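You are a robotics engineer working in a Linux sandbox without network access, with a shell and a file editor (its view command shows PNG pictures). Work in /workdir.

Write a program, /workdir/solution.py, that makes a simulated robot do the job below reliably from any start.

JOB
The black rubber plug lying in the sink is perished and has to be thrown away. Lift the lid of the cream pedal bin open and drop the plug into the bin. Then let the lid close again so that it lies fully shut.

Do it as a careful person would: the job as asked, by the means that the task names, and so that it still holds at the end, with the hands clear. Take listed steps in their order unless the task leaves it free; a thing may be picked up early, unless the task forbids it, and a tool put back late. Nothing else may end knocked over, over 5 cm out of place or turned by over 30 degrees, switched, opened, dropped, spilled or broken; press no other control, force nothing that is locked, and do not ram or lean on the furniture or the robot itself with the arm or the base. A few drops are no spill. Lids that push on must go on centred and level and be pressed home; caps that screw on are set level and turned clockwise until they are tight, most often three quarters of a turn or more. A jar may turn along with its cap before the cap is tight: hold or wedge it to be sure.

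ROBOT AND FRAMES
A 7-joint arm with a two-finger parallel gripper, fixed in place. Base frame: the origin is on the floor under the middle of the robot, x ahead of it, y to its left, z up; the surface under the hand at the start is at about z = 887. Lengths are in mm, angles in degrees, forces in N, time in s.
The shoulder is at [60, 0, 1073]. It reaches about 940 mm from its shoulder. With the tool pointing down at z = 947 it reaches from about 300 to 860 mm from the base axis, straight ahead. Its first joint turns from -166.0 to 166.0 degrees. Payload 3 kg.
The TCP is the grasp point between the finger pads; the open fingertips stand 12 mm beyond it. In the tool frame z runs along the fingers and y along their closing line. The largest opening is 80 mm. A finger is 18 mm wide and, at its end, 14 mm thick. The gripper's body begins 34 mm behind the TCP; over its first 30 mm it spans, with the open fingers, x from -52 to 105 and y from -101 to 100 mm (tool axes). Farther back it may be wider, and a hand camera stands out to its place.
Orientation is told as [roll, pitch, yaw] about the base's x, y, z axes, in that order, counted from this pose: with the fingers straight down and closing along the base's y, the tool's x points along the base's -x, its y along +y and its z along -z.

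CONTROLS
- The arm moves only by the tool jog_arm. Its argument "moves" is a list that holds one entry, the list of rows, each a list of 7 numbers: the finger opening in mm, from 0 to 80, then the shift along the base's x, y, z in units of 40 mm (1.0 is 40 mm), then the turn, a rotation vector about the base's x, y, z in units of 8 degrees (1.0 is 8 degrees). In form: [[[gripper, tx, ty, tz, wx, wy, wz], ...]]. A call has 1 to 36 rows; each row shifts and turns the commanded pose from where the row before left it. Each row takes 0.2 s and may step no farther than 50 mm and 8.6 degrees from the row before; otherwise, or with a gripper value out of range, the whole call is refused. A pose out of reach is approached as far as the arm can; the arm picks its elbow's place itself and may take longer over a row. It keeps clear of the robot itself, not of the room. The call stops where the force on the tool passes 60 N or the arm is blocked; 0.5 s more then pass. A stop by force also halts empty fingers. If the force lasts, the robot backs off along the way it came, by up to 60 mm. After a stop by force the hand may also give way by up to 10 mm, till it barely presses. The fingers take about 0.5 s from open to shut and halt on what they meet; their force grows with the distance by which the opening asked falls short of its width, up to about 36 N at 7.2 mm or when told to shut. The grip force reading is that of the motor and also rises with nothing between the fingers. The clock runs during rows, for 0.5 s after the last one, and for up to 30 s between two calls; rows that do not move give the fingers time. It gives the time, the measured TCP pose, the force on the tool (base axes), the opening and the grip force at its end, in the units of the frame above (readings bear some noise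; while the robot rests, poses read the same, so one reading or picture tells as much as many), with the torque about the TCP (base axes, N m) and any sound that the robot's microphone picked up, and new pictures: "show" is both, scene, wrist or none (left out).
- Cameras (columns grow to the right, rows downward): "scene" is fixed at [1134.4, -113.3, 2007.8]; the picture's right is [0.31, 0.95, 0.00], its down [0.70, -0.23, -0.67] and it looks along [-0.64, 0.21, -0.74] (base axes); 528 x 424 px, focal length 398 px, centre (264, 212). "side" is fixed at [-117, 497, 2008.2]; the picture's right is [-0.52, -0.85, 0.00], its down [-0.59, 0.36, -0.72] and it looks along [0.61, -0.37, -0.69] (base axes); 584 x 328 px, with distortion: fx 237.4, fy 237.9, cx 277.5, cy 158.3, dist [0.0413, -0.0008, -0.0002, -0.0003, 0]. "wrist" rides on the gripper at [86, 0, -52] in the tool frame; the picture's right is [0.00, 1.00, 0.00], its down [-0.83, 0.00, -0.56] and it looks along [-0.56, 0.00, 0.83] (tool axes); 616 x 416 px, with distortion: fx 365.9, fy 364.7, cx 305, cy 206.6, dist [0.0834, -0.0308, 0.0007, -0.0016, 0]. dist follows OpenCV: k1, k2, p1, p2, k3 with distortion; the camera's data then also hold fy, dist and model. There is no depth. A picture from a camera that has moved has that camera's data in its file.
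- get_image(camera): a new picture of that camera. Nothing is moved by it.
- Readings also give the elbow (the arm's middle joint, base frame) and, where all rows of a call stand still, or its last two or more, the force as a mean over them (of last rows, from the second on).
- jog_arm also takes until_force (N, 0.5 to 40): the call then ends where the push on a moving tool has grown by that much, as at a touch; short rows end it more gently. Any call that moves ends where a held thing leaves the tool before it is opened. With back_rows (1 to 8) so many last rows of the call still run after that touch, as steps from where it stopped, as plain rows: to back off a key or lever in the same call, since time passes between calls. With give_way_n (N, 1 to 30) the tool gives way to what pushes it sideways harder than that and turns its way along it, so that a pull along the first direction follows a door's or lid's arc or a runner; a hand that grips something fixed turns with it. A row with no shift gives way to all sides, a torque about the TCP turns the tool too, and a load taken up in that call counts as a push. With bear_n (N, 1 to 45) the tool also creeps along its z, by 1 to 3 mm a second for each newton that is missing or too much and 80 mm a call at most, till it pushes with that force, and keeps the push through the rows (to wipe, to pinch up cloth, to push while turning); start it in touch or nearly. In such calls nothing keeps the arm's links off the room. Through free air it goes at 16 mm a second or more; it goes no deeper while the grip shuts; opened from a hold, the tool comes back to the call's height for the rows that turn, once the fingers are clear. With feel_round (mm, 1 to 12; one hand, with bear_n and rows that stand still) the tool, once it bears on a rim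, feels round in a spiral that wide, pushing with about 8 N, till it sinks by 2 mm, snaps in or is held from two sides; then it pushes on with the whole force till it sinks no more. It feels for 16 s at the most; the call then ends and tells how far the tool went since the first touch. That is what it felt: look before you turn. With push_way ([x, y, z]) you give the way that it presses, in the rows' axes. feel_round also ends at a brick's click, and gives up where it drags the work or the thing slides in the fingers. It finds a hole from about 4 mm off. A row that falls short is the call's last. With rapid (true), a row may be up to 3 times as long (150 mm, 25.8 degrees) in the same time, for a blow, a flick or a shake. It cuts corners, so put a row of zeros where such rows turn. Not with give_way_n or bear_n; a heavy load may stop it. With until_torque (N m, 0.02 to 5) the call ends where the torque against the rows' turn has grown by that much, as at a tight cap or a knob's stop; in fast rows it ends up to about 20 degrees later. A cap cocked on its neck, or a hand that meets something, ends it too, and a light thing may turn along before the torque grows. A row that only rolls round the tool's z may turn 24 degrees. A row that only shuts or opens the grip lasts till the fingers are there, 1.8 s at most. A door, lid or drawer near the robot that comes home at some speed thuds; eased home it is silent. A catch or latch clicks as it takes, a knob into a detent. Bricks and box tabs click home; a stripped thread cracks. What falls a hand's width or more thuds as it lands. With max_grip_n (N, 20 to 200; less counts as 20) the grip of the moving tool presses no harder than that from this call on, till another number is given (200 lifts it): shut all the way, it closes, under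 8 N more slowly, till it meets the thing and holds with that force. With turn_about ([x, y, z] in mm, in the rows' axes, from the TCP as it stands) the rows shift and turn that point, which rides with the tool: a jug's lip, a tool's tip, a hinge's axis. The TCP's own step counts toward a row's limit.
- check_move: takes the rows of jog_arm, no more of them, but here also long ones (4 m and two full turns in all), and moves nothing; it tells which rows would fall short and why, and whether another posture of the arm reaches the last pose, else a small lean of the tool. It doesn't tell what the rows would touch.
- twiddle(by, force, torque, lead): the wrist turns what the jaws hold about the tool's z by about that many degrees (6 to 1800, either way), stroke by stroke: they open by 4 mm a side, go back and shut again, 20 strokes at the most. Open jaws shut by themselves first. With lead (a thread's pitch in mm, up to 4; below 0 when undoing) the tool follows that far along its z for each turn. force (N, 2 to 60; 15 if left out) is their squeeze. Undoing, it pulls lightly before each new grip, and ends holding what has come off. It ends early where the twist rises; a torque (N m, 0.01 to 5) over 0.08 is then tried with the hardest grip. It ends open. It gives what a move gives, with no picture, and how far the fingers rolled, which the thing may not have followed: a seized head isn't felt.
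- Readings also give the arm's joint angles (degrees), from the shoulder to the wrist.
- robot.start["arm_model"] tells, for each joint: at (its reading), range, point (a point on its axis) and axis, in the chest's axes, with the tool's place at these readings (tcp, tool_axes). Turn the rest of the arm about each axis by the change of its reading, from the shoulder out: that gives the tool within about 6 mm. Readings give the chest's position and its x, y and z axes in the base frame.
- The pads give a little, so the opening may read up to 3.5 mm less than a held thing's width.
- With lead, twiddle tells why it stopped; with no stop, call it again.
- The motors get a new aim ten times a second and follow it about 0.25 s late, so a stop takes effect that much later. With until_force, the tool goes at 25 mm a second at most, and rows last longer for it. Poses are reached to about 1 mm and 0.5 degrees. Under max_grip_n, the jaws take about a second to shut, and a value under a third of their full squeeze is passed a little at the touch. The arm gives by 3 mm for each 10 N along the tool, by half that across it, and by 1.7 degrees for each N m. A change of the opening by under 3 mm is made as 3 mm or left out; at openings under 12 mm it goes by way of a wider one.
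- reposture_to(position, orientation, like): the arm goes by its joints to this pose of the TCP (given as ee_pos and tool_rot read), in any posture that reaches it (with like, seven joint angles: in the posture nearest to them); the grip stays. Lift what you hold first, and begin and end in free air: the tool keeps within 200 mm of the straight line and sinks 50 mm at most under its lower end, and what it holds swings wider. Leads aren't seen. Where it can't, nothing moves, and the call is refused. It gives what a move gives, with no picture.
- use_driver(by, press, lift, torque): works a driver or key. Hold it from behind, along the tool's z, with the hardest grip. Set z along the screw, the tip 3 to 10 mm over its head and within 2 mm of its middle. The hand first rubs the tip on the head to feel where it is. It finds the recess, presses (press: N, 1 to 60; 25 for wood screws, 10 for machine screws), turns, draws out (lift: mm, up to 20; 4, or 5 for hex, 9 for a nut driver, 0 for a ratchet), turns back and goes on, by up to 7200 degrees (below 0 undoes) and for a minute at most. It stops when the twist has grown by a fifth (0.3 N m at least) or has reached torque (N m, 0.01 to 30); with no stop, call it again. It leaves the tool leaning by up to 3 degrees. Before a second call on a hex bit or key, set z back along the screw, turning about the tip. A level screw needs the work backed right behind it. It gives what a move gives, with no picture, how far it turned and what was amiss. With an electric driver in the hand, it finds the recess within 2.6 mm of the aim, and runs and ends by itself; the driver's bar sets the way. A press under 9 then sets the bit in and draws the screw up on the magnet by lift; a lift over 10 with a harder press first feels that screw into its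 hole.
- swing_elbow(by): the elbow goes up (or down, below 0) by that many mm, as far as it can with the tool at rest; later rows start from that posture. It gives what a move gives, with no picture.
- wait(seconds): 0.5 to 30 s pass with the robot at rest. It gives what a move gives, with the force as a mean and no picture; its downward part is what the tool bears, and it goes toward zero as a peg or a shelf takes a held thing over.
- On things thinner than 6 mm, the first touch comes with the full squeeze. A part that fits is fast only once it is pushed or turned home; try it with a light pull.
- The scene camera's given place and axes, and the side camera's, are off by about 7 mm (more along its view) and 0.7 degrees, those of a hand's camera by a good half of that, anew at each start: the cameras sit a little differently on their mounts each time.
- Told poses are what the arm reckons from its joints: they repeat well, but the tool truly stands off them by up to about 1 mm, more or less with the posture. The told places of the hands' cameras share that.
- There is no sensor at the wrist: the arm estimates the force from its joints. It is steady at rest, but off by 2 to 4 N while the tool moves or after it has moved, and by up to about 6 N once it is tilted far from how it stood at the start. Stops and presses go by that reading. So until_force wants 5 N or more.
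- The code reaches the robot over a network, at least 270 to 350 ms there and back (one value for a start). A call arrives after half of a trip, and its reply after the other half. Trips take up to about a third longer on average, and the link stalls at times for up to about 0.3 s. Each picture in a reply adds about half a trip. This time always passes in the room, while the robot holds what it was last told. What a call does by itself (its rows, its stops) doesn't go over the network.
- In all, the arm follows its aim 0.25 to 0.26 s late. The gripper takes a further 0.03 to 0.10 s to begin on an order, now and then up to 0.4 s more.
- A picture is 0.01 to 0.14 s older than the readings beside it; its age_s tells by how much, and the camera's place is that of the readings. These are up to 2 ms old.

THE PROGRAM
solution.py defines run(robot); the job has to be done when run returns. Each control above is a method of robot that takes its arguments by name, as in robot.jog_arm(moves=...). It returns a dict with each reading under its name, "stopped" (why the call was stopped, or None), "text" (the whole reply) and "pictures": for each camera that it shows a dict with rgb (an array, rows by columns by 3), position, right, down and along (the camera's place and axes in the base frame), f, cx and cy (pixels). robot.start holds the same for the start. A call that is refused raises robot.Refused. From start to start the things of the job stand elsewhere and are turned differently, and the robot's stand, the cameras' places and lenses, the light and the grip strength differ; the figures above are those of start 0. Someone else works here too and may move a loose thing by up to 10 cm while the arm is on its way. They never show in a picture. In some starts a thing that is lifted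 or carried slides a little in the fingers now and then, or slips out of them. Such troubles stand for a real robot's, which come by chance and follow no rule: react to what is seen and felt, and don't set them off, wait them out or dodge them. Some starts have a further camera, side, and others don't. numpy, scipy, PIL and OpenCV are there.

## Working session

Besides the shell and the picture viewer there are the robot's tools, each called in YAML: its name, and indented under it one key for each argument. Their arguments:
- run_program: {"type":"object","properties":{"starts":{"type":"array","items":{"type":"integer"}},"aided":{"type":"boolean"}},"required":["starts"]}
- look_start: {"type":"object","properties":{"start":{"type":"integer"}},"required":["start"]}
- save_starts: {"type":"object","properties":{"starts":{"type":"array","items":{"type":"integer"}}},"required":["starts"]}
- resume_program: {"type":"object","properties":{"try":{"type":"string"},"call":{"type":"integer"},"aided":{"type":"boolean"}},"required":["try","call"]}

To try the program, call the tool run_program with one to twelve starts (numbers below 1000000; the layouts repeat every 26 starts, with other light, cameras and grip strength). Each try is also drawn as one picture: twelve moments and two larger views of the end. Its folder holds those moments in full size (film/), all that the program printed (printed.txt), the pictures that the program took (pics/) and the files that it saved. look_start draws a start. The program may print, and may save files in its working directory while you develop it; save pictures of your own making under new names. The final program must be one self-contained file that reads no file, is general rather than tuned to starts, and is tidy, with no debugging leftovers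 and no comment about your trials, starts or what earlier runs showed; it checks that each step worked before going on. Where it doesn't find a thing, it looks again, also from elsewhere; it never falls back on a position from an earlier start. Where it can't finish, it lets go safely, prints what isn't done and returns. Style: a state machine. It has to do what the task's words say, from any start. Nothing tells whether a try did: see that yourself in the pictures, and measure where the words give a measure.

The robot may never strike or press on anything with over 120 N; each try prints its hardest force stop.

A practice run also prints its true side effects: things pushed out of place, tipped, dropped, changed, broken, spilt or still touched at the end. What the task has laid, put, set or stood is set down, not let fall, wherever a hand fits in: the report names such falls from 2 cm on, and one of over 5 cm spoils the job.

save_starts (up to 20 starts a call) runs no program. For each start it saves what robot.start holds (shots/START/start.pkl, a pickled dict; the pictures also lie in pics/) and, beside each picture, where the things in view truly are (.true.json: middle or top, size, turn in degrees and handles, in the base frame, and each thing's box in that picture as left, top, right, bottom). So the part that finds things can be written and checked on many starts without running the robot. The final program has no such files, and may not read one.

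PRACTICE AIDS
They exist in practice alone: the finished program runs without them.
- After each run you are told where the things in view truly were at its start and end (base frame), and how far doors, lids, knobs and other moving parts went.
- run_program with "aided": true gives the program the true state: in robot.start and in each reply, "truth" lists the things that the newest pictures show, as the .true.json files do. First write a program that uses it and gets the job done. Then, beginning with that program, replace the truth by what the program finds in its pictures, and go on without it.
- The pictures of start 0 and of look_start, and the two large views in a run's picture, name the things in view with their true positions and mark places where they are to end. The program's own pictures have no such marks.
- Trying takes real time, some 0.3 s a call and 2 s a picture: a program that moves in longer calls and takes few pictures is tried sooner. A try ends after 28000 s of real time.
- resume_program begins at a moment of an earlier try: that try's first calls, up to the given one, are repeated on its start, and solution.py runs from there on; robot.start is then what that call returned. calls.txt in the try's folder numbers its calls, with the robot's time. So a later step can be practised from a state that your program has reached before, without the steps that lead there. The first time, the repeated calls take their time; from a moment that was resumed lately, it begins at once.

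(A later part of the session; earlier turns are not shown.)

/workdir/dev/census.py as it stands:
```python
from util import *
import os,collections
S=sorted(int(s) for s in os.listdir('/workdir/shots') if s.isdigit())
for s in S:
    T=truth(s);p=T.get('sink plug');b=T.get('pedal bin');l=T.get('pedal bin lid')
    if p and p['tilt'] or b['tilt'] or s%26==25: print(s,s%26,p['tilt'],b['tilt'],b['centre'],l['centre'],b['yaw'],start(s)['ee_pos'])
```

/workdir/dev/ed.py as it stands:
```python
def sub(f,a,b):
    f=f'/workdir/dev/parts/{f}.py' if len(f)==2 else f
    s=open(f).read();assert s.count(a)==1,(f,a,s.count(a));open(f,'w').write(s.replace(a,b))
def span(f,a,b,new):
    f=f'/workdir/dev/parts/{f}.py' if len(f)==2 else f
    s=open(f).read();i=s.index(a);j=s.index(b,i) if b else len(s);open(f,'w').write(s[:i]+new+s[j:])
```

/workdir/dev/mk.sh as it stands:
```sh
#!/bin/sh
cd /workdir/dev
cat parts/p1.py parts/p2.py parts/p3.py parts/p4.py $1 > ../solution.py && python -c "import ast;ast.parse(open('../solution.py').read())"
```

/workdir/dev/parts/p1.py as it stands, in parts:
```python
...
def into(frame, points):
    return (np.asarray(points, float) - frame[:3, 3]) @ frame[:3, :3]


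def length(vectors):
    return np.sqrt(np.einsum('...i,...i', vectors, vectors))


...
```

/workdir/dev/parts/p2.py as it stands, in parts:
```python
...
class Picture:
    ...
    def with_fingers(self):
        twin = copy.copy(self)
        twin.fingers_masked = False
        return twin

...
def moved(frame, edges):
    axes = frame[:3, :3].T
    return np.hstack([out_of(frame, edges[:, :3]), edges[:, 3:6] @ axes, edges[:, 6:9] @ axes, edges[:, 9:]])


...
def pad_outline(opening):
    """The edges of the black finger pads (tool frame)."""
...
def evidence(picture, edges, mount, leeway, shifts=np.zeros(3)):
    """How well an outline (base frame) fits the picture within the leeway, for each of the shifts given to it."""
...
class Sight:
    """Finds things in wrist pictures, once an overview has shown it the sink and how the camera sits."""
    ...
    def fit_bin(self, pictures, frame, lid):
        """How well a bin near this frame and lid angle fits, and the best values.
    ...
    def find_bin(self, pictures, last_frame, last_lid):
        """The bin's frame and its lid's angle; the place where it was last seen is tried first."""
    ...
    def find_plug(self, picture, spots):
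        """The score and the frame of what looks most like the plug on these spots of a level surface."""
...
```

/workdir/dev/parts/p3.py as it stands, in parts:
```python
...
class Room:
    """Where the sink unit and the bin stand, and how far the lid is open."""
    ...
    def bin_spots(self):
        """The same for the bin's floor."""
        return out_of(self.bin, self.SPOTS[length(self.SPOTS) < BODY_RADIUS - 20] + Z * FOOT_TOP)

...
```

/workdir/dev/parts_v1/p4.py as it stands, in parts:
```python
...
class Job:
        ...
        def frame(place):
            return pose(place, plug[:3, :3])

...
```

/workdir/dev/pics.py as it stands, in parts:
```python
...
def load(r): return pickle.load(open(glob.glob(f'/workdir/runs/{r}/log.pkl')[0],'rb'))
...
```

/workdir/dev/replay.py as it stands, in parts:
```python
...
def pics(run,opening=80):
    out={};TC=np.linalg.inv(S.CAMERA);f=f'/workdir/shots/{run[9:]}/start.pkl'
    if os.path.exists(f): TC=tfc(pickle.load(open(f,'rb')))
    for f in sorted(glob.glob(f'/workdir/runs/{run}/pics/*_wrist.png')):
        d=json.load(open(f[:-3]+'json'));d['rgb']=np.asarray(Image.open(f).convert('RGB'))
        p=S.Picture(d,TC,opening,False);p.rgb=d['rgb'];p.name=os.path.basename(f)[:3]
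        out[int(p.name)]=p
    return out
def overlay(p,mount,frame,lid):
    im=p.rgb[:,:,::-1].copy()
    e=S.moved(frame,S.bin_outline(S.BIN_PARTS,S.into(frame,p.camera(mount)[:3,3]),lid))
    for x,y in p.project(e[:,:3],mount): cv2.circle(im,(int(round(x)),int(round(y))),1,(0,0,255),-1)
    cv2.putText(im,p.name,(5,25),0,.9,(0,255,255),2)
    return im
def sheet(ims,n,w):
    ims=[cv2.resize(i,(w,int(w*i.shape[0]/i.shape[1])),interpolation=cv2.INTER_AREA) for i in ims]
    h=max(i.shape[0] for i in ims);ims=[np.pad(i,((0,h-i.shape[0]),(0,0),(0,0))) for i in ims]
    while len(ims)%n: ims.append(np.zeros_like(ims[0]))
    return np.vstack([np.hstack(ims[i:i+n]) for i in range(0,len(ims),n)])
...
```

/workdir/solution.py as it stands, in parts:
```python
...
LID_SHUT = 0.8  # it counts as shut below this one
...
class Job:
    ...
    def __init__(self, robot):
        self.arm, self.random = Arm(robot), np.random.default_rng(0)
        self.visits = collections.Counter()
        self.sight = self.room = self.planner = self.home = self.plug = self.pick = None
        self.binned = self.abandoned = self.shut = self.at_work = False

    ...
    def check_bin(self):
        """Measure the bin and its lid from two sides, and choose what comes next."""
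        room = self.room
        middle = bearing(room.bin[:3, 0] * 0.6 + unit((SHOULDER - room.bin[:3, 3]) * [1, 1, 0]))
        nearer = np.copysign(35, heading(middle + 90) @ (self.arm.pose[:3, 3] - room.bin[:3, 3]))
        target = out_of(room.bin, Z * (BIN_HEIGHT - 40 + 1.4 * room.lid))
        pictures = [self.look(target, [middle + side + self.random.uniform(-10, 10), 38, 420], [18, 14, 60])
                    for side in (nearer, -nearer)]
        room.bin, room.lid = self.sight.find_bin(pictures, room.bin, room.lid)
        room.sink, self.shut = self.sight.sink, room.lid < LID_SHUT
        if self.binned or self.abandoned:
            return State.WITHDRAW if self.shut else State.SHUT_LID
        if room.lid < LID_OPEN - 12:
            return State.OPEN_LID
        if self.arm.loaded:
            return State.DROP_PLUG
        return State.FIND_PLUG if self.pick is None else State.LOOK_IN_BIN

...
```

run_program:
  starts: [203304,975401,528228,957255,310558,178193,975900,322729,637148,168629,935916,109585]

```text
start 203304: the program ran to its end; ended at 175 s after 84 calls; force stops 0; side effects: none; picture: runs/028_start203304/film.png
truly, at the start (base frame, mm): pedal bin lid middle [465.0, 206.0, 1258.0], turned to -0.0 degrees (shut 0.0, open 94.0); sink plug middle [101.0, 633.0, 670.0], turned -141.0 degrees; pedal bin middle [465.0, 205.0, 1068.0], turned -176.0 degrees
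truly, at the end (base frame, mm): pedal bin lid middle [465.0, 206.0, 1258.0], turned to -0.0 degrees (shut 0.0, open 94.0); sink plug middle [468.0, 211.0, 934.0], turned 165.0 degrees; pedal bin middle [465.0, 205.0, 1068.0], turned -176.0 degrees
truly, parts that move: pedal bin lid turns from 0 (shut) to 94 (open) degrees: -0 at the start, -0 to 85.6 on the way, -0 at the end; pedal turns from 0 (shut) to 6 (open) degrees: -0 at the start, -0 to -0 on the way, -0 at the end; mixer spout turns from -45 (shut) to 45 (open) degrees: 19 at the start, 19 to 19 on the way, 19 at the end; mixer lever turns from 0 (shut) to 28 (open) degrees: -0 at the start, -0 to -0 on the way, -0 at the end; extractor switch turns from -10 (shut) to 10 (open) degrees: -10 at the start, -10 to -10 on the way, -10 at the end
Done: the plug lies in the bin and the lid is shut.

start 975401: the program ran to its end; ended at 196 s after 94 calls; force stops 0; side effects: none; picture: runs/028_start975401/film.png
truly, at the start (base frame, mm): pedal bin lid middle [432.0, -368.0, 1241.0], turned to -0.0 degrees (shut 0.0, open 94.0); sink plug middle [743.0, -196.0, 652.0], turned -160.0 degrees; pedal bin middle [433.0, -367.0, 1050.0], turned -14.0 degrees
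truly, at the end (base frame, mm): pedal bin lid middle [432.0, -368.0, 1241.0], turned to -0.0 degrees (shut 0.0, open 94.0); sink plug middle [442.0, -355.0, 916.0], turned 92.0 degrees; pedal bin middle [433.0, -367.0, 1050.0], turned -14.0 degrees
truly, parts that move: pedal bin lid turns from 0 (shut) to 94 (open) degrees: -0 at the start, -0 to 85.1 on the way, -0 at the end; pedal turns from 0 (shut) to 6 (open) degrees: -0 at the start, -0 to -0 on the way, -0 at the end; extractor switch turns from -10 (shut) to 10 (open) degrees: -10 at the start, -10 to -10 on the way, -10 at the end; water heat dial turns from 0 (shut) to 210 (open) degrees: 70 at the start, 70 to 70 on the way, 70 at the end; water heater switch turns from -10 (shut) to 10 (open) degrees: 10 at the start, 10 to 10 on the way, 10 at the end; gas cock turns from 0 (shut) to 90 (open) degrees: 90 at the start, 90 to 90 on the way, 90 at the end; mixer lever turns from 0 (shut) to 28 (open) degrees: -0 at the start, -0 to -0 on the way, -0 at the end; mixer head turns from -60 (shut) to 60 (open) degrees: -60 at the start, -60 to -60 on the way, -60 at the end
Done: the plug lies in the bin and the lid is shut.

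start 528228: the program ran to its end; ended at 168 s after 85 calls; force stops 0; side effects: none; picture: runs/028_start528228/film.png
truly, at the start (base frame, mm): pedal bin lid middle [191.0, -621.0, 1240.0], turned to -0.0 degrees (shut 0.0, open 94.0); sink plug middle [435.0, -284.0, 652.0], turned -172.0 degrees; pedal bin middle [192.0, -621.0, 1050.0], turned -132.0 degrees; water heater switch middle [802.0, -216.0, 1652.0], turned to 10.0 degrees (shut -10.0, open 10.0)
truly, at the end (base frame, mm): pedal bin lid middle [191.0, -621.0, 1240.0], turned to -0.0 degrees (shut 0.0, open 94.0); sink plug middle [193.0, -625.0, 916.0], turned 175.0 degrees; pedal bin middle [192.0, -621.0, 1050.0], turned -132.0 degrees
truly, parts that move: pedal bin lid turns from 0 (shut) to 94 (open) degrees: -0 at the start, -0 to 85.5 on the way, -0 at the end; water heater switch turns from -10 (shut) to 10 (open) degrees: 10 at the start, 10 to 10 on the way, 10 at the end; pedal turns from 0 (shut) to 6 (open) degrees: -0 at the start, -0 to -0 on the way, -0 at the end; extractor switch turns from -10 (shut) to 10 (open) degrees: -10 at the start, -10 to -10 on the way, -10 at the end; mixer spout turns from -45 (shut) to 45 (open) degrees: 19 at the start, 19 to 19 on the way, 19 at the end; mixer head turns from -60 (shut) to 60 (open) degrees: -60 at the start, -60 to -60 on the way, -60 at the end; mixer lever turns from 0 (shut) to 28 (open) degrees: -0 at the start, -0 to -0 on the way, -0 at the end
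Done: the plug lies in the bin and the lid is shut.

start 957255: the program ran to its end; ended at 167 s after 81 calls; force stops 0; side effects: none; picture: runs/028_start957255/film.png
truly, at the start (base frame, mm): pedal bin lid middle [570.0, -22.0, 1246.0], turned to -0.0 degrees (shut 0.0, open 94.0); sink plug middle [629.0, 337.0, 658.0], turned -61.0 degrees; pedal bin middle [570.0, -23.0, 1056.0], turned -176.0 degrees; extractor switch middle [885.0, -92.0, 1459.0], turned to -10.0 degrees (shut -10.0, open 10.0); pedal middle [560.0, 127.0, 922.0], turned to -0.0 degrees (shut 0.0, open 6.0)
truly, at the end (base frame, mm): pedal bin lid middle [570.0, -22.0, 1246.0], turned to -0.0 degrees (shut 0.0, open 94.0); pedal bin middle [570.0, -23.0, 1056.0], turned -176.0 degrees
truly, parts that move: pedal bin lid turns from 0 (shut) to 94 (open) degrees: -0 at the start, -0 to 85.5 on the way, -0 at the end; extractor switch turns from -10 (shut) to 10 (open) degrees: -10 at the start, -10 to -10 on the way, -10 at the end; pedal turns from 0 (shut) to 6 (open) degrees: -0 at the start, -0 to -0 on the way, -0 at the end; water heat dial turns from 0 (shut) to 210 (open) degrees: 70 at the start, 70 to 70 on the way, 70 at the end; mixer spout turns from -45 (shut) to 45 (open) degrees: 19 at the start, 19 to 19 on the way, 19 at the end
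Done: the plug lies in the bin and the lid is shut.

start 310558: the program ran to its end; ended at 174 s after 86 calls; force stops 0; side effects: none; picture: runs/028_start310558/film.png
truly, at the start (base frame, mm): pedal bin lid middle [570.0, 78.0, 1240.0], turned to -0.0 degrees (shut 0.0, open 94.0); sink plug middle [571.0, 465.0, 652.0], turned -14.0 degrees; pedal bin middle [571.0, 78.0, 1050.0], turned -90.0 degrees
truly, at the end (base frame, mm): pedal bin lid middle [570.0, 78.0, 1240.0], turned to -0.0 degrees (shut 0.0, open 94.0); sink plug middle [573.0, 86.0, 916.0], turned -52.0 degrees; pedal bin middle [571.0, 78.0, 1050.0], turned -90.0 degrees
truly, parts that move: pedal bin lid turns from 0 (shut) to 94 (open) degrees: -0 at the start, -0 to 85.5 on the way, -0 at the end; pedal turns from 0 (shut) to 6 (open) degrees: -0 at the start, -0 to -0 on the way, -0 at the end; extractor switch turns from -10 (shut) to 10 (open) degrees: -10 at the start, -10 to -10 on the way, -10 at the end; mixer spout turns from -45 (shut) to 45 (open) degrees: 19 at the start, 19 to 19 on the way, 19 at the end; mixer head turns from -60 (shut) to 60 (open) degrees: -60 at the start, -60 to -60 on the way, -60 at the end; mixer lever turns from 0 (shut) to 28 (open) degrees: -0 at the start, -0 to -0 on the way, -0 at the end
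Done: the plug lies in the bin and the lid is shut.

start 178193: the program ran to its end; ended at 192 s after 90 calls; force stops 0; side effects: none; picture: runs/028_start178193/film.png
truly, at the start (base frame, mm): pedal bin lid middle [697.0, -29.0, 1248.0], turned to -0.0 degrees (shut 0.0, open 94.0); sink plug middle [532.0, 419.0, 659.0], turned -8.0 degrees; pedal bin middle [698.0, -30.0, 1057.0], turned -140.0 degrees; pedal middle [602.0, 86.0, 924.0], turned to -0.0 degrees (shut 0.0, open 6.0)
truly, at the end (base frame, mm): pedal bin lid middle [697.0, -29.0, 1248.0], turned to -0.0 degrees (shut 0.0, open 94.0); sink plug middle [710.0, -41.0, 923.0], turned -30.0 degrees; pedal bin middle [698.0, -30.0, 1057.0], turned -140.0 degrees
truly, parts that move: pedal bin lid turns from 0 (shut) to 94 (open) degrees: -0 at the start, -0 to 85.5 on the way, -0 at the end; pedal turns from 0 (shut) to 6 (open) degrees: -0 at the start, -0 to -0 on the way, -0 at the end; extractor switch turns from -10 (shut) to 10 (open) degrees: -10 at the start, -10 to -10 on the way, -10 at the end; water heat dial turns from 0 (shut) to 210 (open) degrees: 70 at the start, 70 to 70 on the way, 70 at the end; mixer spout turns from -45 (shut) to 45 (open) degrees: 19 at the start, 19 to 19 on the way, 19 at the end; mixer head turns from -60 (shut) to 60 (open) degrees: -60 at the start, -60 to -60 on the way, -60 at the end; mixer lever turns from 0 (shut) to 28 (open) degrees: -0 at the start, -0 to -0 on the way, -0 at the end
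Done: the plug lies in the bin and the lid is shut.

start 975900: the program ran to its end; ended at 185 s after 86 calls; force stops 0; side effects: none; picture: runs/028_start975900/film.png
truly, at the start (base frame, mm): pedal bin lid middle [598.0, -147.0, 1257.0], turned to -0.0 degrees (shut 0.0, open 94.0); sink plug middle [422.0, 385.0, 669.0], turned 150.0 degrees; pedal bin middle [598.0, -146.0, 1067.0], turned 1.0 degrees; extractor switch middle [799.0, -301.0, 1470.0], turned to -10.0 degrees (shut -10.0, open 10.0)
truly, at the end (base frame, mm): pedal bin lid middle [598.0, -147.0, 1257.0], turned to -0.0 degrees (shut 0.0, open 94.0); sink plug middle [615.0, -157.0, 933.0], turned 84.0 degrees; pedal bin middle [598.0, -146.0, 1067.0], turned 1.0 degrees
truly, parts that move: pedal bin lid turns from 0 (shut) to 94 (open) degrees: -0 at the start, -0 to 85.3 on the way, -0 at the end; extractor switch turns from -10 (shut) to 10 (open) degrees: -10 at the start, -10 to -10 on the way, -10 at the end; mixer spout turns from -45 (shut) to 45 (open) degrees: 19 at the start, 19 to 19 on the way, 19 at the end; mixer head turns from -60 (shut) to 60 (open) degrees: -60 at the start, -60 to -60 on the way, -60 at the end; mixer lever turns from 0 (shut) to 28 (open) degrees: -0 at the start, -0 to -0 on the way, -0 at the end; pedal turns from 0 (shut) to 6 (open) degrees: -0 at the start, -0 to -0 on the way, -0 at the end
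Done: the plug lies in the bin and the lid is shut.

start 322729: the program ran to its end; ended at 169 s after 81 calls; force stops 0; side effects: none; picture: runs/028_start322729/film.png
truly, at the start (base frame, mm): pedal bin lid middle [581.0, 39.0, 1249.0], turned to -0.0 degrees (shut 0.0, open 94.0); sink plug middle [693.0, 405.0, 660.0], turned 126.0 degrees; pedal bin middle [582.0, 39.0, 1058.0], turned -108.0 degrees
truly, at the end (base frame, mm): pedal bin lid middle [581.0, 39.0, 1249.0], turned to -0.0 degrees (shut 0.0, open 94.0); pedal bin middle [582.0, 39.0, 1058.0], turned -108.0 degrees
truly, parts that move: pedal bin lid turns from 0 (shut) to 94 (open) degrees: -0 at the start, -0 to 85.5 on the way, -0 at the end; extractor switch turns from -10 (shut) to 10 (open) degrees: -10 at the start, -10 to -10 on the way, -10 at the end; pedal turns from 0 (shut) to 6 (open) degrees: -0 at the start, -0 to -0 on the way, -0 at the end; mixer spout turns from -45 (shut) to 45 (open) degrees: 19 at the start, 19 to 19 on the way, 19 at the end; mixer head turns from -60 (shut) to 60 (open) degrees: -60 at the start, -60 to -60 on the way, -60 at the end; mixer lever turns from 0 (shut) to 28 (open) degrees: -0 at the start, -0 to -0 on the way, -0 at the end; water heat dial turns from 0 (shut) to 210 (open) degrees: 70 at the start, 70 to 70 on the way, 70 at the end
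Done: the plug lies in the bin and the lid is shut.

start 637148: the program ran to its end; ended at 180 s after 92 calls; force stops 0; side effects: none; picture: runs/028_start637148/film.png
truly, at the start (base frame, mm): pedal bin lid middle [632.0, -19.0, 1246.0], turned to -0.0 degrees (shut 0.0, open 94.0); sink plug middle [652.0, 408.0, 658.0], turned 29.0 degrees; pedal bin middle [631.0, -20.0, 1056.0], turned 158.0 degrees; extractor switch middle [848.0, -100.0, 1459.0], turned to -10.0 degrees (shut -10.0, open 10.0); pedal middle [686.0, 120.0, 922.0], turned to -0.0 degrees (shut 0.0, open 6.0)
truly, at the end (base frame, mm): pedal bin lid middle [632.0, -19.0, 1246.0], turned to -0.0 degrees (shut 0.0, open 94.0); pedal bin middle [631.0, -20.0, 1056.0], turned 158.0 degrees
truly, parts that move: pedal bin lid turns from 0 (shut) to 94 (open) degrees: -0 at the start, -0 to 85.4 on the way, -0 at the end; extractor switch turns from -10 (shut) to 10 (open) degrees: -10 at the start, -10 to -10 on the way, -10 at the end; pedal turns from 0 (shut) to 6 (open) degrees: -0 at the start, -0 to -0 on the way, -0 at the end; mixer spout turns from -45 (shut) to 45 (open) degrees: 19 at the start, 19 to 19 on the way, 19 at the end
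Done: the plug lies in the bin and the lid is shut.

start 168629: the program ran to its end; ended at 192 s after 94 calls; force stops 0; side effects: none; picture: runs/028_start168629/film.png
truly, at the start (base frame, mm): pedal bin lid middle [542.0, -414.0, 1257.0], turned to -0.0 degrees (shut 0.0, open 94.0); sink plug middle [730.0, 24.0, 668.0], turned 164.0 degrees; pedal bin middle [543.0, -414.0, 1066.0], turned -106.0 degrees
truly, at the end (base frame, mm): pedal bin lid middle [542.0, -414.0, 1257.0], turned to -0.0 degrees (shut 0.0, open 94.0); sink plug middle [545.0, -418.0, 932.0], turned 130.0 degrees; pedal bin middle [543.0, -414.0, 1066.0], turned -106.0 degrees
truly, parts that move: pedal bin lid turns from 0 (shut) to 94 (open) degrees: -0 at the start, -0 to 85.6 on the way, -0 at the end; extractor switch turns from -10 (shut) to 10 (open) degrees: -10 at the start, -10 to -10 on the way, -10 at the end; pedal turns from 0 (shut) to 6 (open) degrees: -0 at the start, -0 to -0 on the way, -0 at the end; mixer spout turns from -45 (shut) to 45 (open) degrees: 19 at the start, 19 to 19 on the way, 19 at the end; mixer head turns from -60 (shut) to 60 (open) degrees: -60 at the start, -60 to -60 on the way, -60 at the end; mixer lever turns from 0 (shut) to 28 (open) degrees: -0 at the start, -0 to -0 on the way, -0 at the end
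Done: the plug lies in the bin and the lid is shut.

start 935916: the program ran to its end; ended at 194 s after 99 calls; force stops 0; side effects: none; picture: runs/028_start935916/film.png
truly, at the start (base frame, mm): pedal bin lid middle [519.0, 154.0, 1259.0], turned to -0.0 degrees (shut 0.0, open 94.0); sink plug middle [325.0, 538.0, 670.0], turned -100.0 degrees; pedal bin middle [518.0, 153.0, 1068.0], turned 135.0 degrees
truly, at the end (base frame, mm): pedal bin lid middle [519.0, 154.0, 1259.0], turned to -0.0 degrees (shut 0.0, open 94.0); sink plug middle [520.0, 155.0, 934.0], turned -124.0 degrees; pedal bin middle [518.0, 153.0, 1068.0], turned 135.0 degrees
truly, parts that move: pedal bin lid turns from 0 (shut) to 94 (open) degrees: -0 at the start, -0 to 85 on the way, -0 at the end; water heat dial turns from 0 (shut) to 210 (open) degrees: 70 at the start, 70 to 70 on the way, 70 at the end; water heater switch turns from -10 (shut) to 10 (open) degrees: 10 at the start, 10 to 10 on the way, 10 at the end; pedal turns from 0 (shut) to 6 (open) degrees: -0 at the start, -0 to -0 on the way, -0 at the end; mixer spout turns from -45 (shut) to 45 (open) degrees: 19 at the start, 19 to 19 on the way, 19 at the end; mixer lever turns from 0 (shut) to 28 (open) degrees: -0 at the start, -0 to -0 on the way, -0 at the end; mixer head turns from -60 (shut) to 60 (open) degrees: -60 at the start, -60 to -60 on the way, -60 at the end; extractor switch turns from -10 (shut) to 10 (open) degrees: -10 at the start, -10 to -10 on the way, -10 at the end
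PICK_PLUG: the plug isn't where it was seen
Done: the plug lies in the bin and the lid is shut.

start 109585: the program ran to its end; ended at 185 s after 89 calls; force stops 0; side effects: none; picture: runs/028_start109585/film.png
truly, at the start (base frame, mm): pedal bin lid middle [503.0, -482.0, 1250.0], turned to -0.0 degrees (shut 0.0, open 94.0); sink plug middle [727.0, 78.0, 661.0], turned 80.0 degrees; pedal bin middle [504.0, -482.0, 1059.0], turned -109.0 degrees
truly, at the end (base frame, mm): pedal bin lid middle [503.0, -482.0, 1250.0], turned to -0.0 degrees (shut 0.0, open 94.0); sink plug middle [499.0, -489.0, 925.0], turned 64.0 degrees; pedal bin middle [504.0, -482.0, 1059.0], turned -109.0 degrees
truly, parts that move: pedal bin lid turns from 0 (shut) to 94 (open) degrees: -0 at the start, -0 to 86 on the way, -0 at the end; extractor switch turns from -10 (shut) to 10 (open) degrees: -10 at the start, -10 to -10 on the way, -10 at the end; pedal turns from 0 (shut) to 6 (open) degrees: -0 at the start, -0 to -0 on the way, -0 at the end; mixer spout turns from -45 (shut) to 45 (open) degrees: 19 at the start, 19 to 19 on the way, 19 at the end; mixer head turns from -60 (shut) to 60 (open) degrees: -60 at the start, -60 to -60 on the way, -60 at the end; mixer lever turns from 0 (shut) to 28 (open) degrees: -0 at the start, -0 to -0 on the way, -0 at the end
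CHECK_BIN: no bin is seen standing by the sink
Done: the plug lies in the bin and the lid is shut.
```

```bash
cd /workdir/dev && cat > inbin2.py <<'E'
from bin_eval import *
ims=[]
for r in sys.argv[1:]:
    P=list(pics(r).values())[1:];s=S.Sight(P[:5]);fr,lid=s.find_bin(P[:5],None,0);room=S.Room(s.sink,fr,85)
    C=[p for p in P[10:] if p.frame[2,2]<-.9 and S.length(S.into(fr,p.frame[:3,3])[:2])<110]
    p=C[-1];sc,f=s.find_plug(p,room.bin_spots())
    im=np.clip(255*(p.rgb[:,:,::-1]/255.)**.6,0,255).astype(np.uint8).copy();cv2.putText(im,f'{r[9:]} {p.name} {sc:.2f}',(5,25),0,.9,(0,255,255),2);ims.append(im)
cv2.imwrite('a.jpg',sheet(ims,3,420))
E
OMP_NUM_THREADS=1 python3 inbin2.py 028_start957255 028_start322729 028_start637148; cat ../runs/028_start109585/calls.txt | grep -n get_image | cut -c1-60 | tr '\n' ';'; ls ../runs/028_start109585/pics | grep wrist.png | tr '\n' ' '
```

```text
1:1 0.2 s get_image;4:4 6.3 s get_image;6:6 9.0 s get_image;8:8 11.5 s get_image;10:10 14.1 s get_image;13:13 27.1 s get_image;17:17 34.0 s get_image;22:22 46.9 s get_image;31:31 71.0 s get_image;35:35 78.4 s get_image;37:37 86.1 s get_image;40:40 91.2 s get_image;43:43 96.4 s get_image;47:47 103.6 s get_image;49:49 106.2 s get_image;51:51 109.5 s get_image;57:57 121.7 s get_image;62:62 130.9 s get_image;65:65 135.0 s get_image;68:68 139.4 s get_image;73:73 150.1 s get_image;82:82 173.9 s get_image;86:86 179.4 s get_image;000_wrist.png 001_wrist.png 005_wrist.png 007_wrist.png 010_wrist.png 012_wrist.png 016_wrist.png 021_wrist.png 028_wrist.png 040_wrist.png 046_wrist.png 049_wrist.png 053_wrist.png 057_wrist.png 062_wrist.png 064_wrist.png 067_wrist.png 074_wrist.png 080_wrist.png 084_wrist.png 088_wrist.png 094_wrist.png 105_wrist.png 109_wrist.png 
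```

View /workdir/dev/a.jpg

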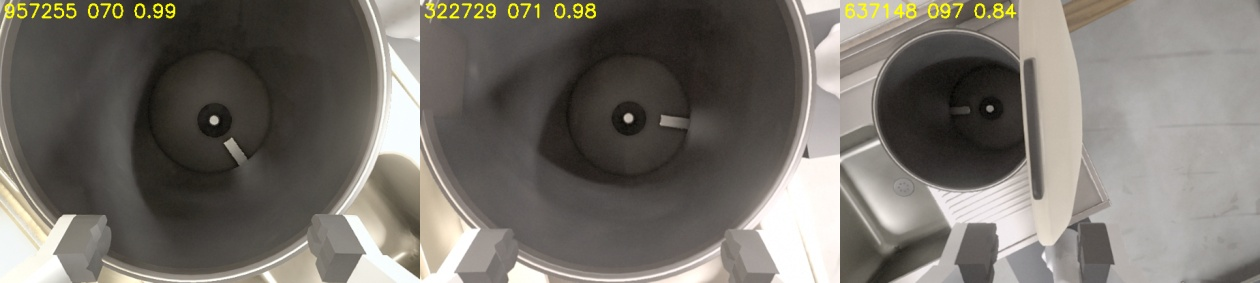

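```bash
cd /workdir/dev && cat > t.py <<'E'
from bin_eval import *
A=pics('028_start109585');P=list(A.values())[1:];s=S.Sight(P[:5]);fr,lid=s.find_bin(P[:5],None,0);fr,lid=s.find_bin(P[5:7],fr,lid)
import re
ims=[]
o=S.share_seen
def sh(c):
    print(c.sum(0),end=' ');return o(c)
S.share_seen=sh
for pr in ((40,46),(49,53)):
    Q=[A[k] for k in pr]
    for q in Q:q.opening=40
    r=s.fit_bin(Q,fr,85);print(r[0],r[3])
    ims+=[overlay(p,r[1][:6],r[2],r[3]) for p in Q]
cv2.imwrite('a.jpg',sheet(ims,2,600))
E
OMP_NUM_THREADS=1 python3 t.py; sed -n 18,20p ../runs/028_start109585/calls.txt | cut -c1-150
```

```text
[166 224] [ 77 170] [66 95] 0.45294117647058824 85.87812739264366
[174 232] [101 180] [ 66 101] 0.5611111111111111 86.19596819255335
18 40.8 s jog_arm
19 42.8 s reposture_to
20 44.8 s reposture_to
```

View /workdir/dev/a.jpg

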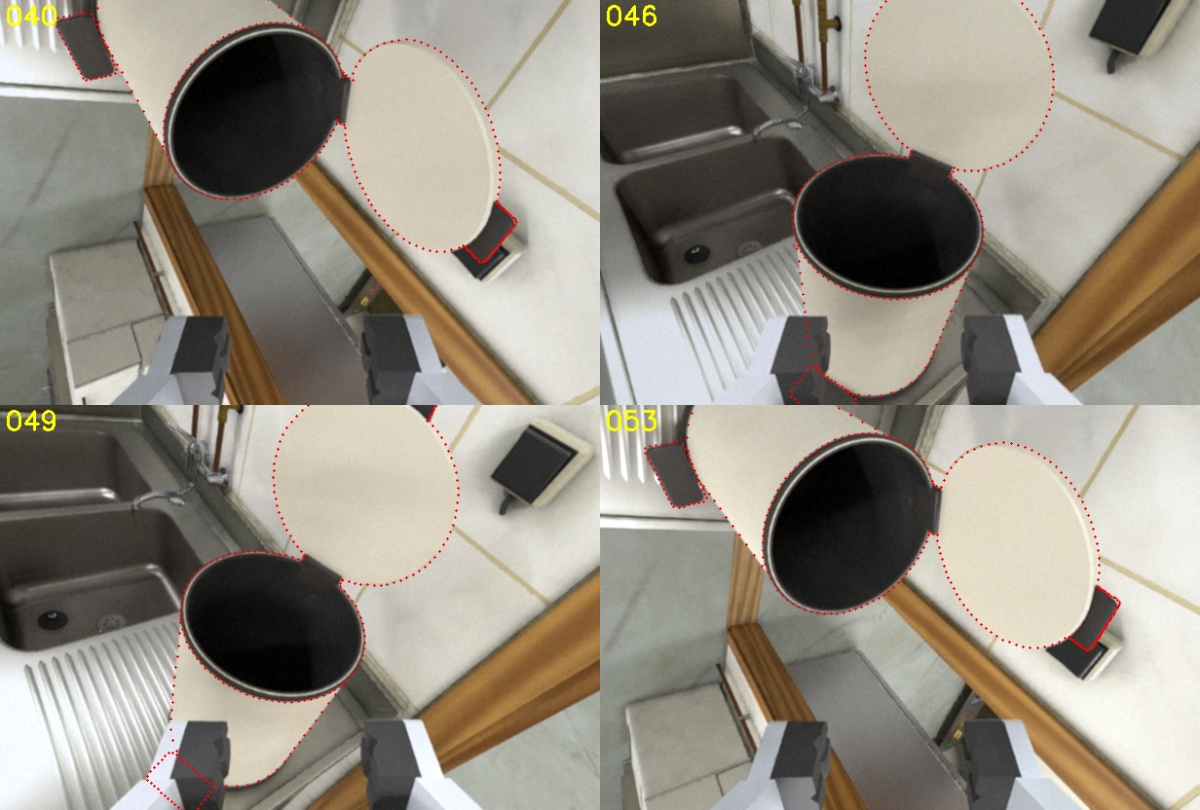

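```bash
cd /workdir/runs && for d in 019* 02[0-8]*; do [ -f $d/printed.txt ] && grep -v '^Done' $d/printed.txt | sed "s/^/$d: /"; done | grep -v '^027' | cut -c1-140; cd ../dev; cat bin_eval2.py; cat be_sum.py
```

```text
019_start1040: PICK_PLUG: the plug isn't where it was seen
019_start1049: PICK_PLUG: the plug isn't where it was seen
020_start1052: PICK_PLUG: the plug isn't where it was seen
020_start1054: PICK_PLUG: the plug isn't where it was seen
021_start1065: PICK_PLUG: the plug isn't where it was seen
021_start92583: Not done: the plug has not been seen in the bin.
023_start126026: PICK_PLUG: the plug isn't where it was seen
023_start126026: CHECK_BIN: no bin is seen standing by the sink
024_start725965: PICK_PLUG: the plug isn't where it was seen
025_start108028: PICK_PLUG: the plug isn't where it was seen
025_start229507: PICK_PLUG: the plug isn't where it was seen
025_start81955: PICK_PLUG: the plug isn't where it was seen
025_start985971: SURVEY: no bin is seen standing by the sink
025_start985971: SURVEY: no bin is seen standing by the sink
025_start985971: SURVEY: no bin is seen standing by the sink
025_start985971: Not done: the plug has not been seen in the bin; the lid has not been seen to lie shut.
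026_start203304: PICK_PLUG: the plug isn't where it was seen
026_start203304: PICK_PLUG: no posture of the arm reaches there
028_start109585: CHECK_BIN: no bin is seen standing by the sink
028_start935916: PICK_PLUG: the plug isn't where it was seen
# all find_bin calls of logged runs, and the first two of unaided ones; optional told-focal error
from bin_eval import *
zoom=float(sys.argv[2]) if len(sys.argv)>2 else 0
def mk(d,TC,w,loaded=False):
    d=dict(d);d['f']*=1+zoom/100;d['fy']*=1+zoom/100
    p=S.Picture(d,TC,w,loaded);p.rgb=d['rgb'];p.name='';return p
def groups(r):
    f=f'/workdir/runs/{r}/log.pkl'
    if not os.path.exists(f):
        P=list(pics(r).values())[1:]
        for p in P: p.focal=p.focal*(1+zoom/100)
        T=true_bin(int(r[9:])) if not r.endswith('1065') else S.upright(700,14,890.3,-126)
        return [(P[:5],T,0),(P[5:7],T,0)]
    L=pickle.load(open(f,'rb'))['log'];TT={};G=[];cur=[]
    for n,k,l,w in L:
        if not isinstance(l,dict): continue
        if 'grip_width' in l: gw=l['grip_width']
        for t in l.get('truth') or []: TT[t['name']]=t
        if n=='get_image' and w in('survey','check_bin'):
            cur.append(mk(l['pictures']['wrist'],tfc(L[0][2]),gw,gw<25))
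            if len(cur)==(5 if w=='survey' else 2):
                T=TT['pedal bin'];G.append((cur,S.upright(*T['centre'][:2],T['foot_top_z'][0],T['yaw']-90),TT['pedal bin lid']['now']));cur=[]
    return G[:5]
if __name__=='__main__':
    log=[];of=S.fit;lastc=[0]
    def f(*a):
        v,c=of(*a);lastc[0]=c;return v,c
    S.fit=f
    ofb=S.Sight.fit_bin
    def fb(self,P,*a):
        r=ofb(self,P,*a);log.append((r[0],lastc[0][:4*len(P)].reshape(4,-1,2).sum(1)));return r
    S.Sight.fit_bin=fb
    out=[]
    for r in [r for r in RUNS if r>='012'][int(sys.argv[1])::2][::int(sys.argv[3]) if len(sys.argv)>3 else 1]:
        fr,lid=None,0
        for i,(P,T,tl) in enumerate(groups(r)):
            log.clear()
            try:
                if i==0: s=S.Sight(P)
                fr,lid=s.find_bin(P,fr,85*(tl>40))
                out.append(dict(run=r,i=i,err=err(fr,lid,T,tl),dz=fr[2,3]-T[2,3],dl=lid-tl,tl=tl,n=len(log),best=max(log,key=lambda x:x[0]),zoom=s.mount[2]))
                if os.environ.get('WRONG'):
                    log.clear()
                    for a in (180,25,-90):
                        g=fr@S.upright(0,0,0,a);s.fit_bin(P,g,S.search_lid(P,s.mount,g,range(0,96,2)))
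                    out[-1]['wrong']=list(log)
            except S.Snag as e:
                print(r,i,'SNAG',e,[round(x[0],2) for x in log],flush=True)
                if i==0: break
    pickle.dump(out,open(f'be{sys.argv[1]}.pkl','wb'))
import pickle,numpy as np
np.set_printoptions(precision=2,suppress=True,linewidth=170)
R=pickle.load(open('be0.pkl','rb'))+pickle.load(open('be1.pkl','rb'))
for name,sel in (('survey',lambda r:r['i']==0),('shut',lambda r:r['i']>0 and r['tl']<40),('open',lambda r:r['tl']>40)):
    Q=[r for r in R if sel(r)];E=np.array([[*r['err'],r['dz'],r['dl'],r['zoom']] for r in Q])
    print(name,len(Q),'mean',E.mean(0),'std',E.std(0),'max',abs(E).max(0))
    C=np.array([r['best'][1] for r in Q]);sh=lambda c:np.sort(c[:,0]/np.maximum(c[:,1],20))[:4]
    print('  drum',sh(C[:,0]),'dome+tab',sh(C[:,2]+C[:,3]),'fit+tab',sh(C[:,1]+C[:,3]),'tab',sh(C[:,3]))
    for r in Q:
        if r['n']>2 or abs(r['err']).max()>3.5 or r['best'][0]<.6: print('    ',r['run'],r['i'],r['n'],r['err'],'%.2f'%r['best'][0],r['best'][1].tolist())
    if 'wrong' in Q[0]:
        for k in range(3):
            C=np.array([r['wrong'][k][1] for r in Q]);c=C[:,1]+C[:,3]
            print('  wrong',k,'fit+tab',np.sort(c[:,0]/np.maximum(c[:,1],20))[-8:],'share',np.sort([r['wrong'][k][0] for r in Q])[-8:],'margin',np.sort([r['best'][0]-r['wrong'][k][0] for r in Q])[:3])
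```

```bash
cd /workdir/dev && cat > open_eval.py <<'E'
from bin_eval import *
out=[];of=S.fit;lastc=[0]
def f(*a):
    v,c=of(*a);lastc[0]=c;return v,c
S.fit=f
def opening(p,s):
    def ev(o):
        p.opening=o;return S.evidence(p.with_fingers(),S.moved(p.tool,S.pad_outline(o)),s.mount,0)
    return max(np.arange(24,80,.5),key=ev)
for r in [r for r in sorted(os.listdir('/workdir/runs')) if r>='019' and r[:3] not in('022','027') and r not in('021_start92583','025_start985971') and os.path.exists(f'/workdir/runs/{r}/pics')][int(sys.argv[1])::2]:
    P=list(pics(r).values())[1:];s=S.Sight(P[:5]);fr,lid=s.find_bin(P[:5],None,0);fr,lid=s.find_bin(P[5:7],fr,lid)
    Q=P[8:10];o=opening(Q[0],s)
    for q in Q:q.opening=o
    res=s.fit_bin(Q,fr,85);c=lastc[0][:8].reshape(4,-1,2).sum(1)
    s.landmarks=None
    out.append(dict(run=r,Q=Q,P=P[:5],values=s.values,fr=fr,share=res[0],lid=res[3],c=c))
pickle.dump(out,open(f'oe{sys.argv[1]}.pkl','wb'))
E
export OMP_NUM_THREADS=1; (python3 open_eval.py 0 & python3 open_eval.py 1; wait); python3 - <<'E'
from bin_eval import *
R=pickle.load(open('oe0.pkl','rb'))+pickle.load(open('oe1.pkl','rb'))
R.sort(key=lambda r:r['share'])
for r in R[:12]:print(r['run'],int(r['run'][9:])%26,'%.2f %.1f'%(r['share'],r['lid']),r['c'].tolist())
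print(len(R),np.quantile([r['share'] for r in R],[.25,.5,.75])*100,np.sort([r['c'][3,1] for r in R]))
E
```

```text
028_start109585 21 0.46 85.9 [[122, 172], [41, 48], [50, 123], [28, 47]]
024_start121643 15 0.47 85.4 [[149, 179], [7, 14], [94, 113], [11, 35]]
020_start1062 22 0.56 85.5 [[136, 177], [11, 13], [86, 116], [11, 35]]
025_start383003 23 0.59 85.3 [[144, 198], [34, 49], [105, 124], [18, 58]]
028_start310558 14 0.59 85.1 [[127, 193], [55, 87], [93, 135], [48, 102]]
025_start951110 4 0.61 85.0 [[153, 189], [38, 49], [67, 112], [29, 46]]
023_start675352 2 0.62 84.9 [[132, 199], [34, 50], [69, 112], [33, 53]]
025_start379290 2 0.62 85.1 [[101, 169], [32, 46], [104, 126], [38, 51]]
019_start1048 8 0.62 85.8 [[103, 167], [13, 20], [96, 114], [0, 0]]
024_start715144 14 0.64 85.1 [[138, 207], [62, 88], [77, 134], [73, 100]]
024_start149044 12 0.64 86.3 [[101, 163], [21, 26], [82, 122], [21, 38]]
023_start92583 23 0.64 85.3 [[111, 184], [43, 55], [114, 118], [15, 46]]
84 [69.6 74.1 77.9] [  0   0   0   1   3   3   4  11  12  15  16  16  17  19  20  21  22  23  24  25  25  29  30  31  31  32  32  34  35  35  35  38  39  41  43  43  43  45  45
  45  46  46  47  47  47  49  49  50  51  51  51  52  53  53  54  54  54  54  57  57  58  58  59  59  60  61  67  68  70  71  73  73  75  75  79  79  81  86
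  97  98 100 100 102 102]
```

```bash
cd /workdir/dev && python3 census.py | cut -c1-150
```

```text
25 25 0 65 [710.0, -77.0, 1076.0] [883.0, -86.0, 1156.0] 18.0 [299.1, -153.1, 1481.0]
48 22 2 0 [573.0, 64.0, 1052.0] [572.0, 65.0, 1243.0] -135.0 [557.7, 125.5, 1306.3]
51 25 0 89 [690.0, -126.0, 1019.0] [870.0, -187.0, 1022.0] 70.0 [400.3, -116.1, 1440.7]
77 25 0 66 [710.0, -78.0, 1074.0] [884.0, -85.0, 1151.0] 23.0 [327.2, 75.5, 1476.8]
103 25 0 0 [521.0, 13.0, 1063.0] [521.0, 12.0, 1253.0] -21.0 [560.2, 115.6, 1306.2]
129 25 0 66 [709.0, -81.0, 1074.0] [882.0, -99.0, 1151.0] 15.0 [285.5, 295.6, 1440.8]
155 25 0 74 [711.0, -68.0, 1058.0] [894.0, -54.0, 1110.0] 42.0 [405.6, -63.8, 1441.2]
181 25 0 66 [710.0, -73.0, 1073.0] [884.0, -77.0, 1151.0] 20.0 [293.5, -243.3, 1440.9]
207 25 0 0 [546.0, 54.0, 1063.0] [545.0, 53.0, 1253.0] -58.0 [559.7, 115.9, 1306.6]
233 25 0 74 [709.0, -84.0, 1057.0] [893.0, -102.0, 1110.0] 28.0 [339.0, 165.8, 1441.4]
259 25 0 74 [710.0, -56.0, 1056.0] [894.0, -36.0, 1109.0] 36.0 [332.7, -240.5, 1441.4]
5014 22 2 0 [573.0, 64.0, 1052.0] [572.0, 65.0, 1243.0] -135.0 [557.7, 125.2, 1306.3]
5017 25 0 74 [709.0, -80.0, 1058.0] [893.0, -84.0, 1110.0] 39.0 [317.9, -108.1, 1494.6]
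```

View /workdir/runs/025_start985971/film.png

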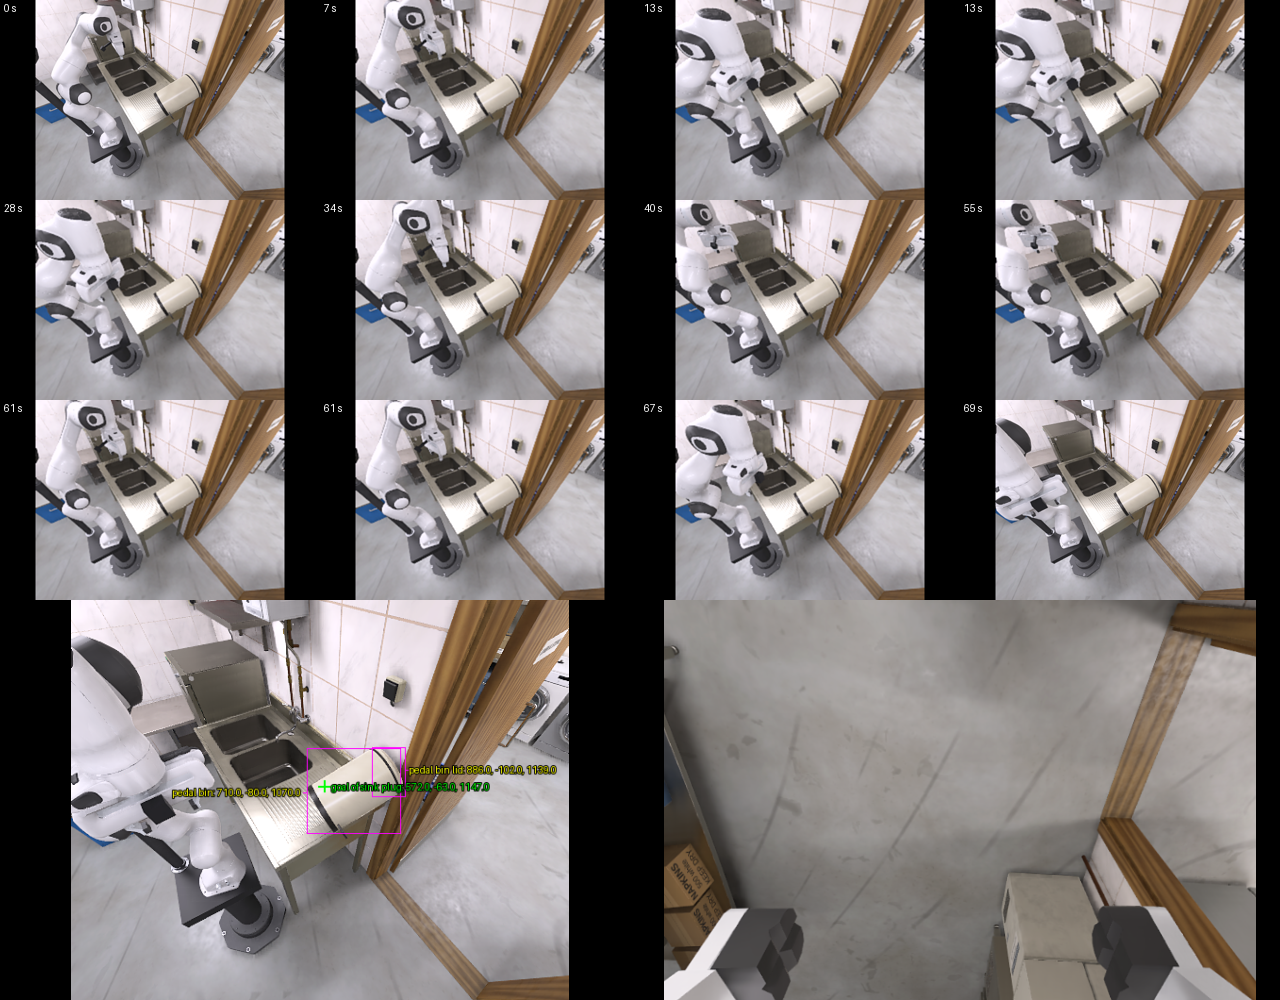

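```bash
cd /workdir/dev && python3 - <<'E'
from ed import *
sub('p4','''        """Measure the bin and its lid from two sides, and choose what comes next."""
        room = self.room
''','''        """Measure the bin and its lid from two sides, from elsewhere after a miss, and choose what comes next."""
        room = self.room
        self.bin_looks += 1
        stray = np.array([10, 3, 15]) * min(self.bin_looks, 4)
''')
sub('p4','''[middle + side + self.random.uniform(-10, 10), 38, 420], [18, 14, 60])''','''[middle + side, 38, 420] + self.random.uniform(-stray, stray), [18, 14, 60])''')
sub('p4','''        room.sink, self.shut = self.sight.sink, room.lid < LID_SHUT
''','''        room.sink, self.shut, self.bin_looks = self.sight.sink, room.lid < LID_SHUT, 0
''')
sub('p4','''        self.visits = collections.Counter()
''','''        self.visits, self.bin_looks = collections.Counter(), 0
''')
E
./mk.sh; awk 'length>120' ../solution.py; python3 -m pyflakes ../solution.py 2>&1 | head; rm -rf parts_v5; cp -r parts parts_v5; md5sum ../solution.py; python3 -c "
for n in (964258, 104179, 353546, 848483, 908596, 731173, 537864, 795941, 774778, 618701, 513376, 425887, 308914, 418531, 142074, 981381, 514214, 897507, 846236, 587875, 767380, 493237, 127340, 203781): print(n%26,end=' ')"
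```

```text
python3.13: No module named pyflakes
09da2c5a3b56ee324e184fc2dc8910ac  ../solution.py
22 23 24 25 0 1 2 3 4 5 6 7 8 9 10 11 12 13 14 15 16 17 18 19 
```

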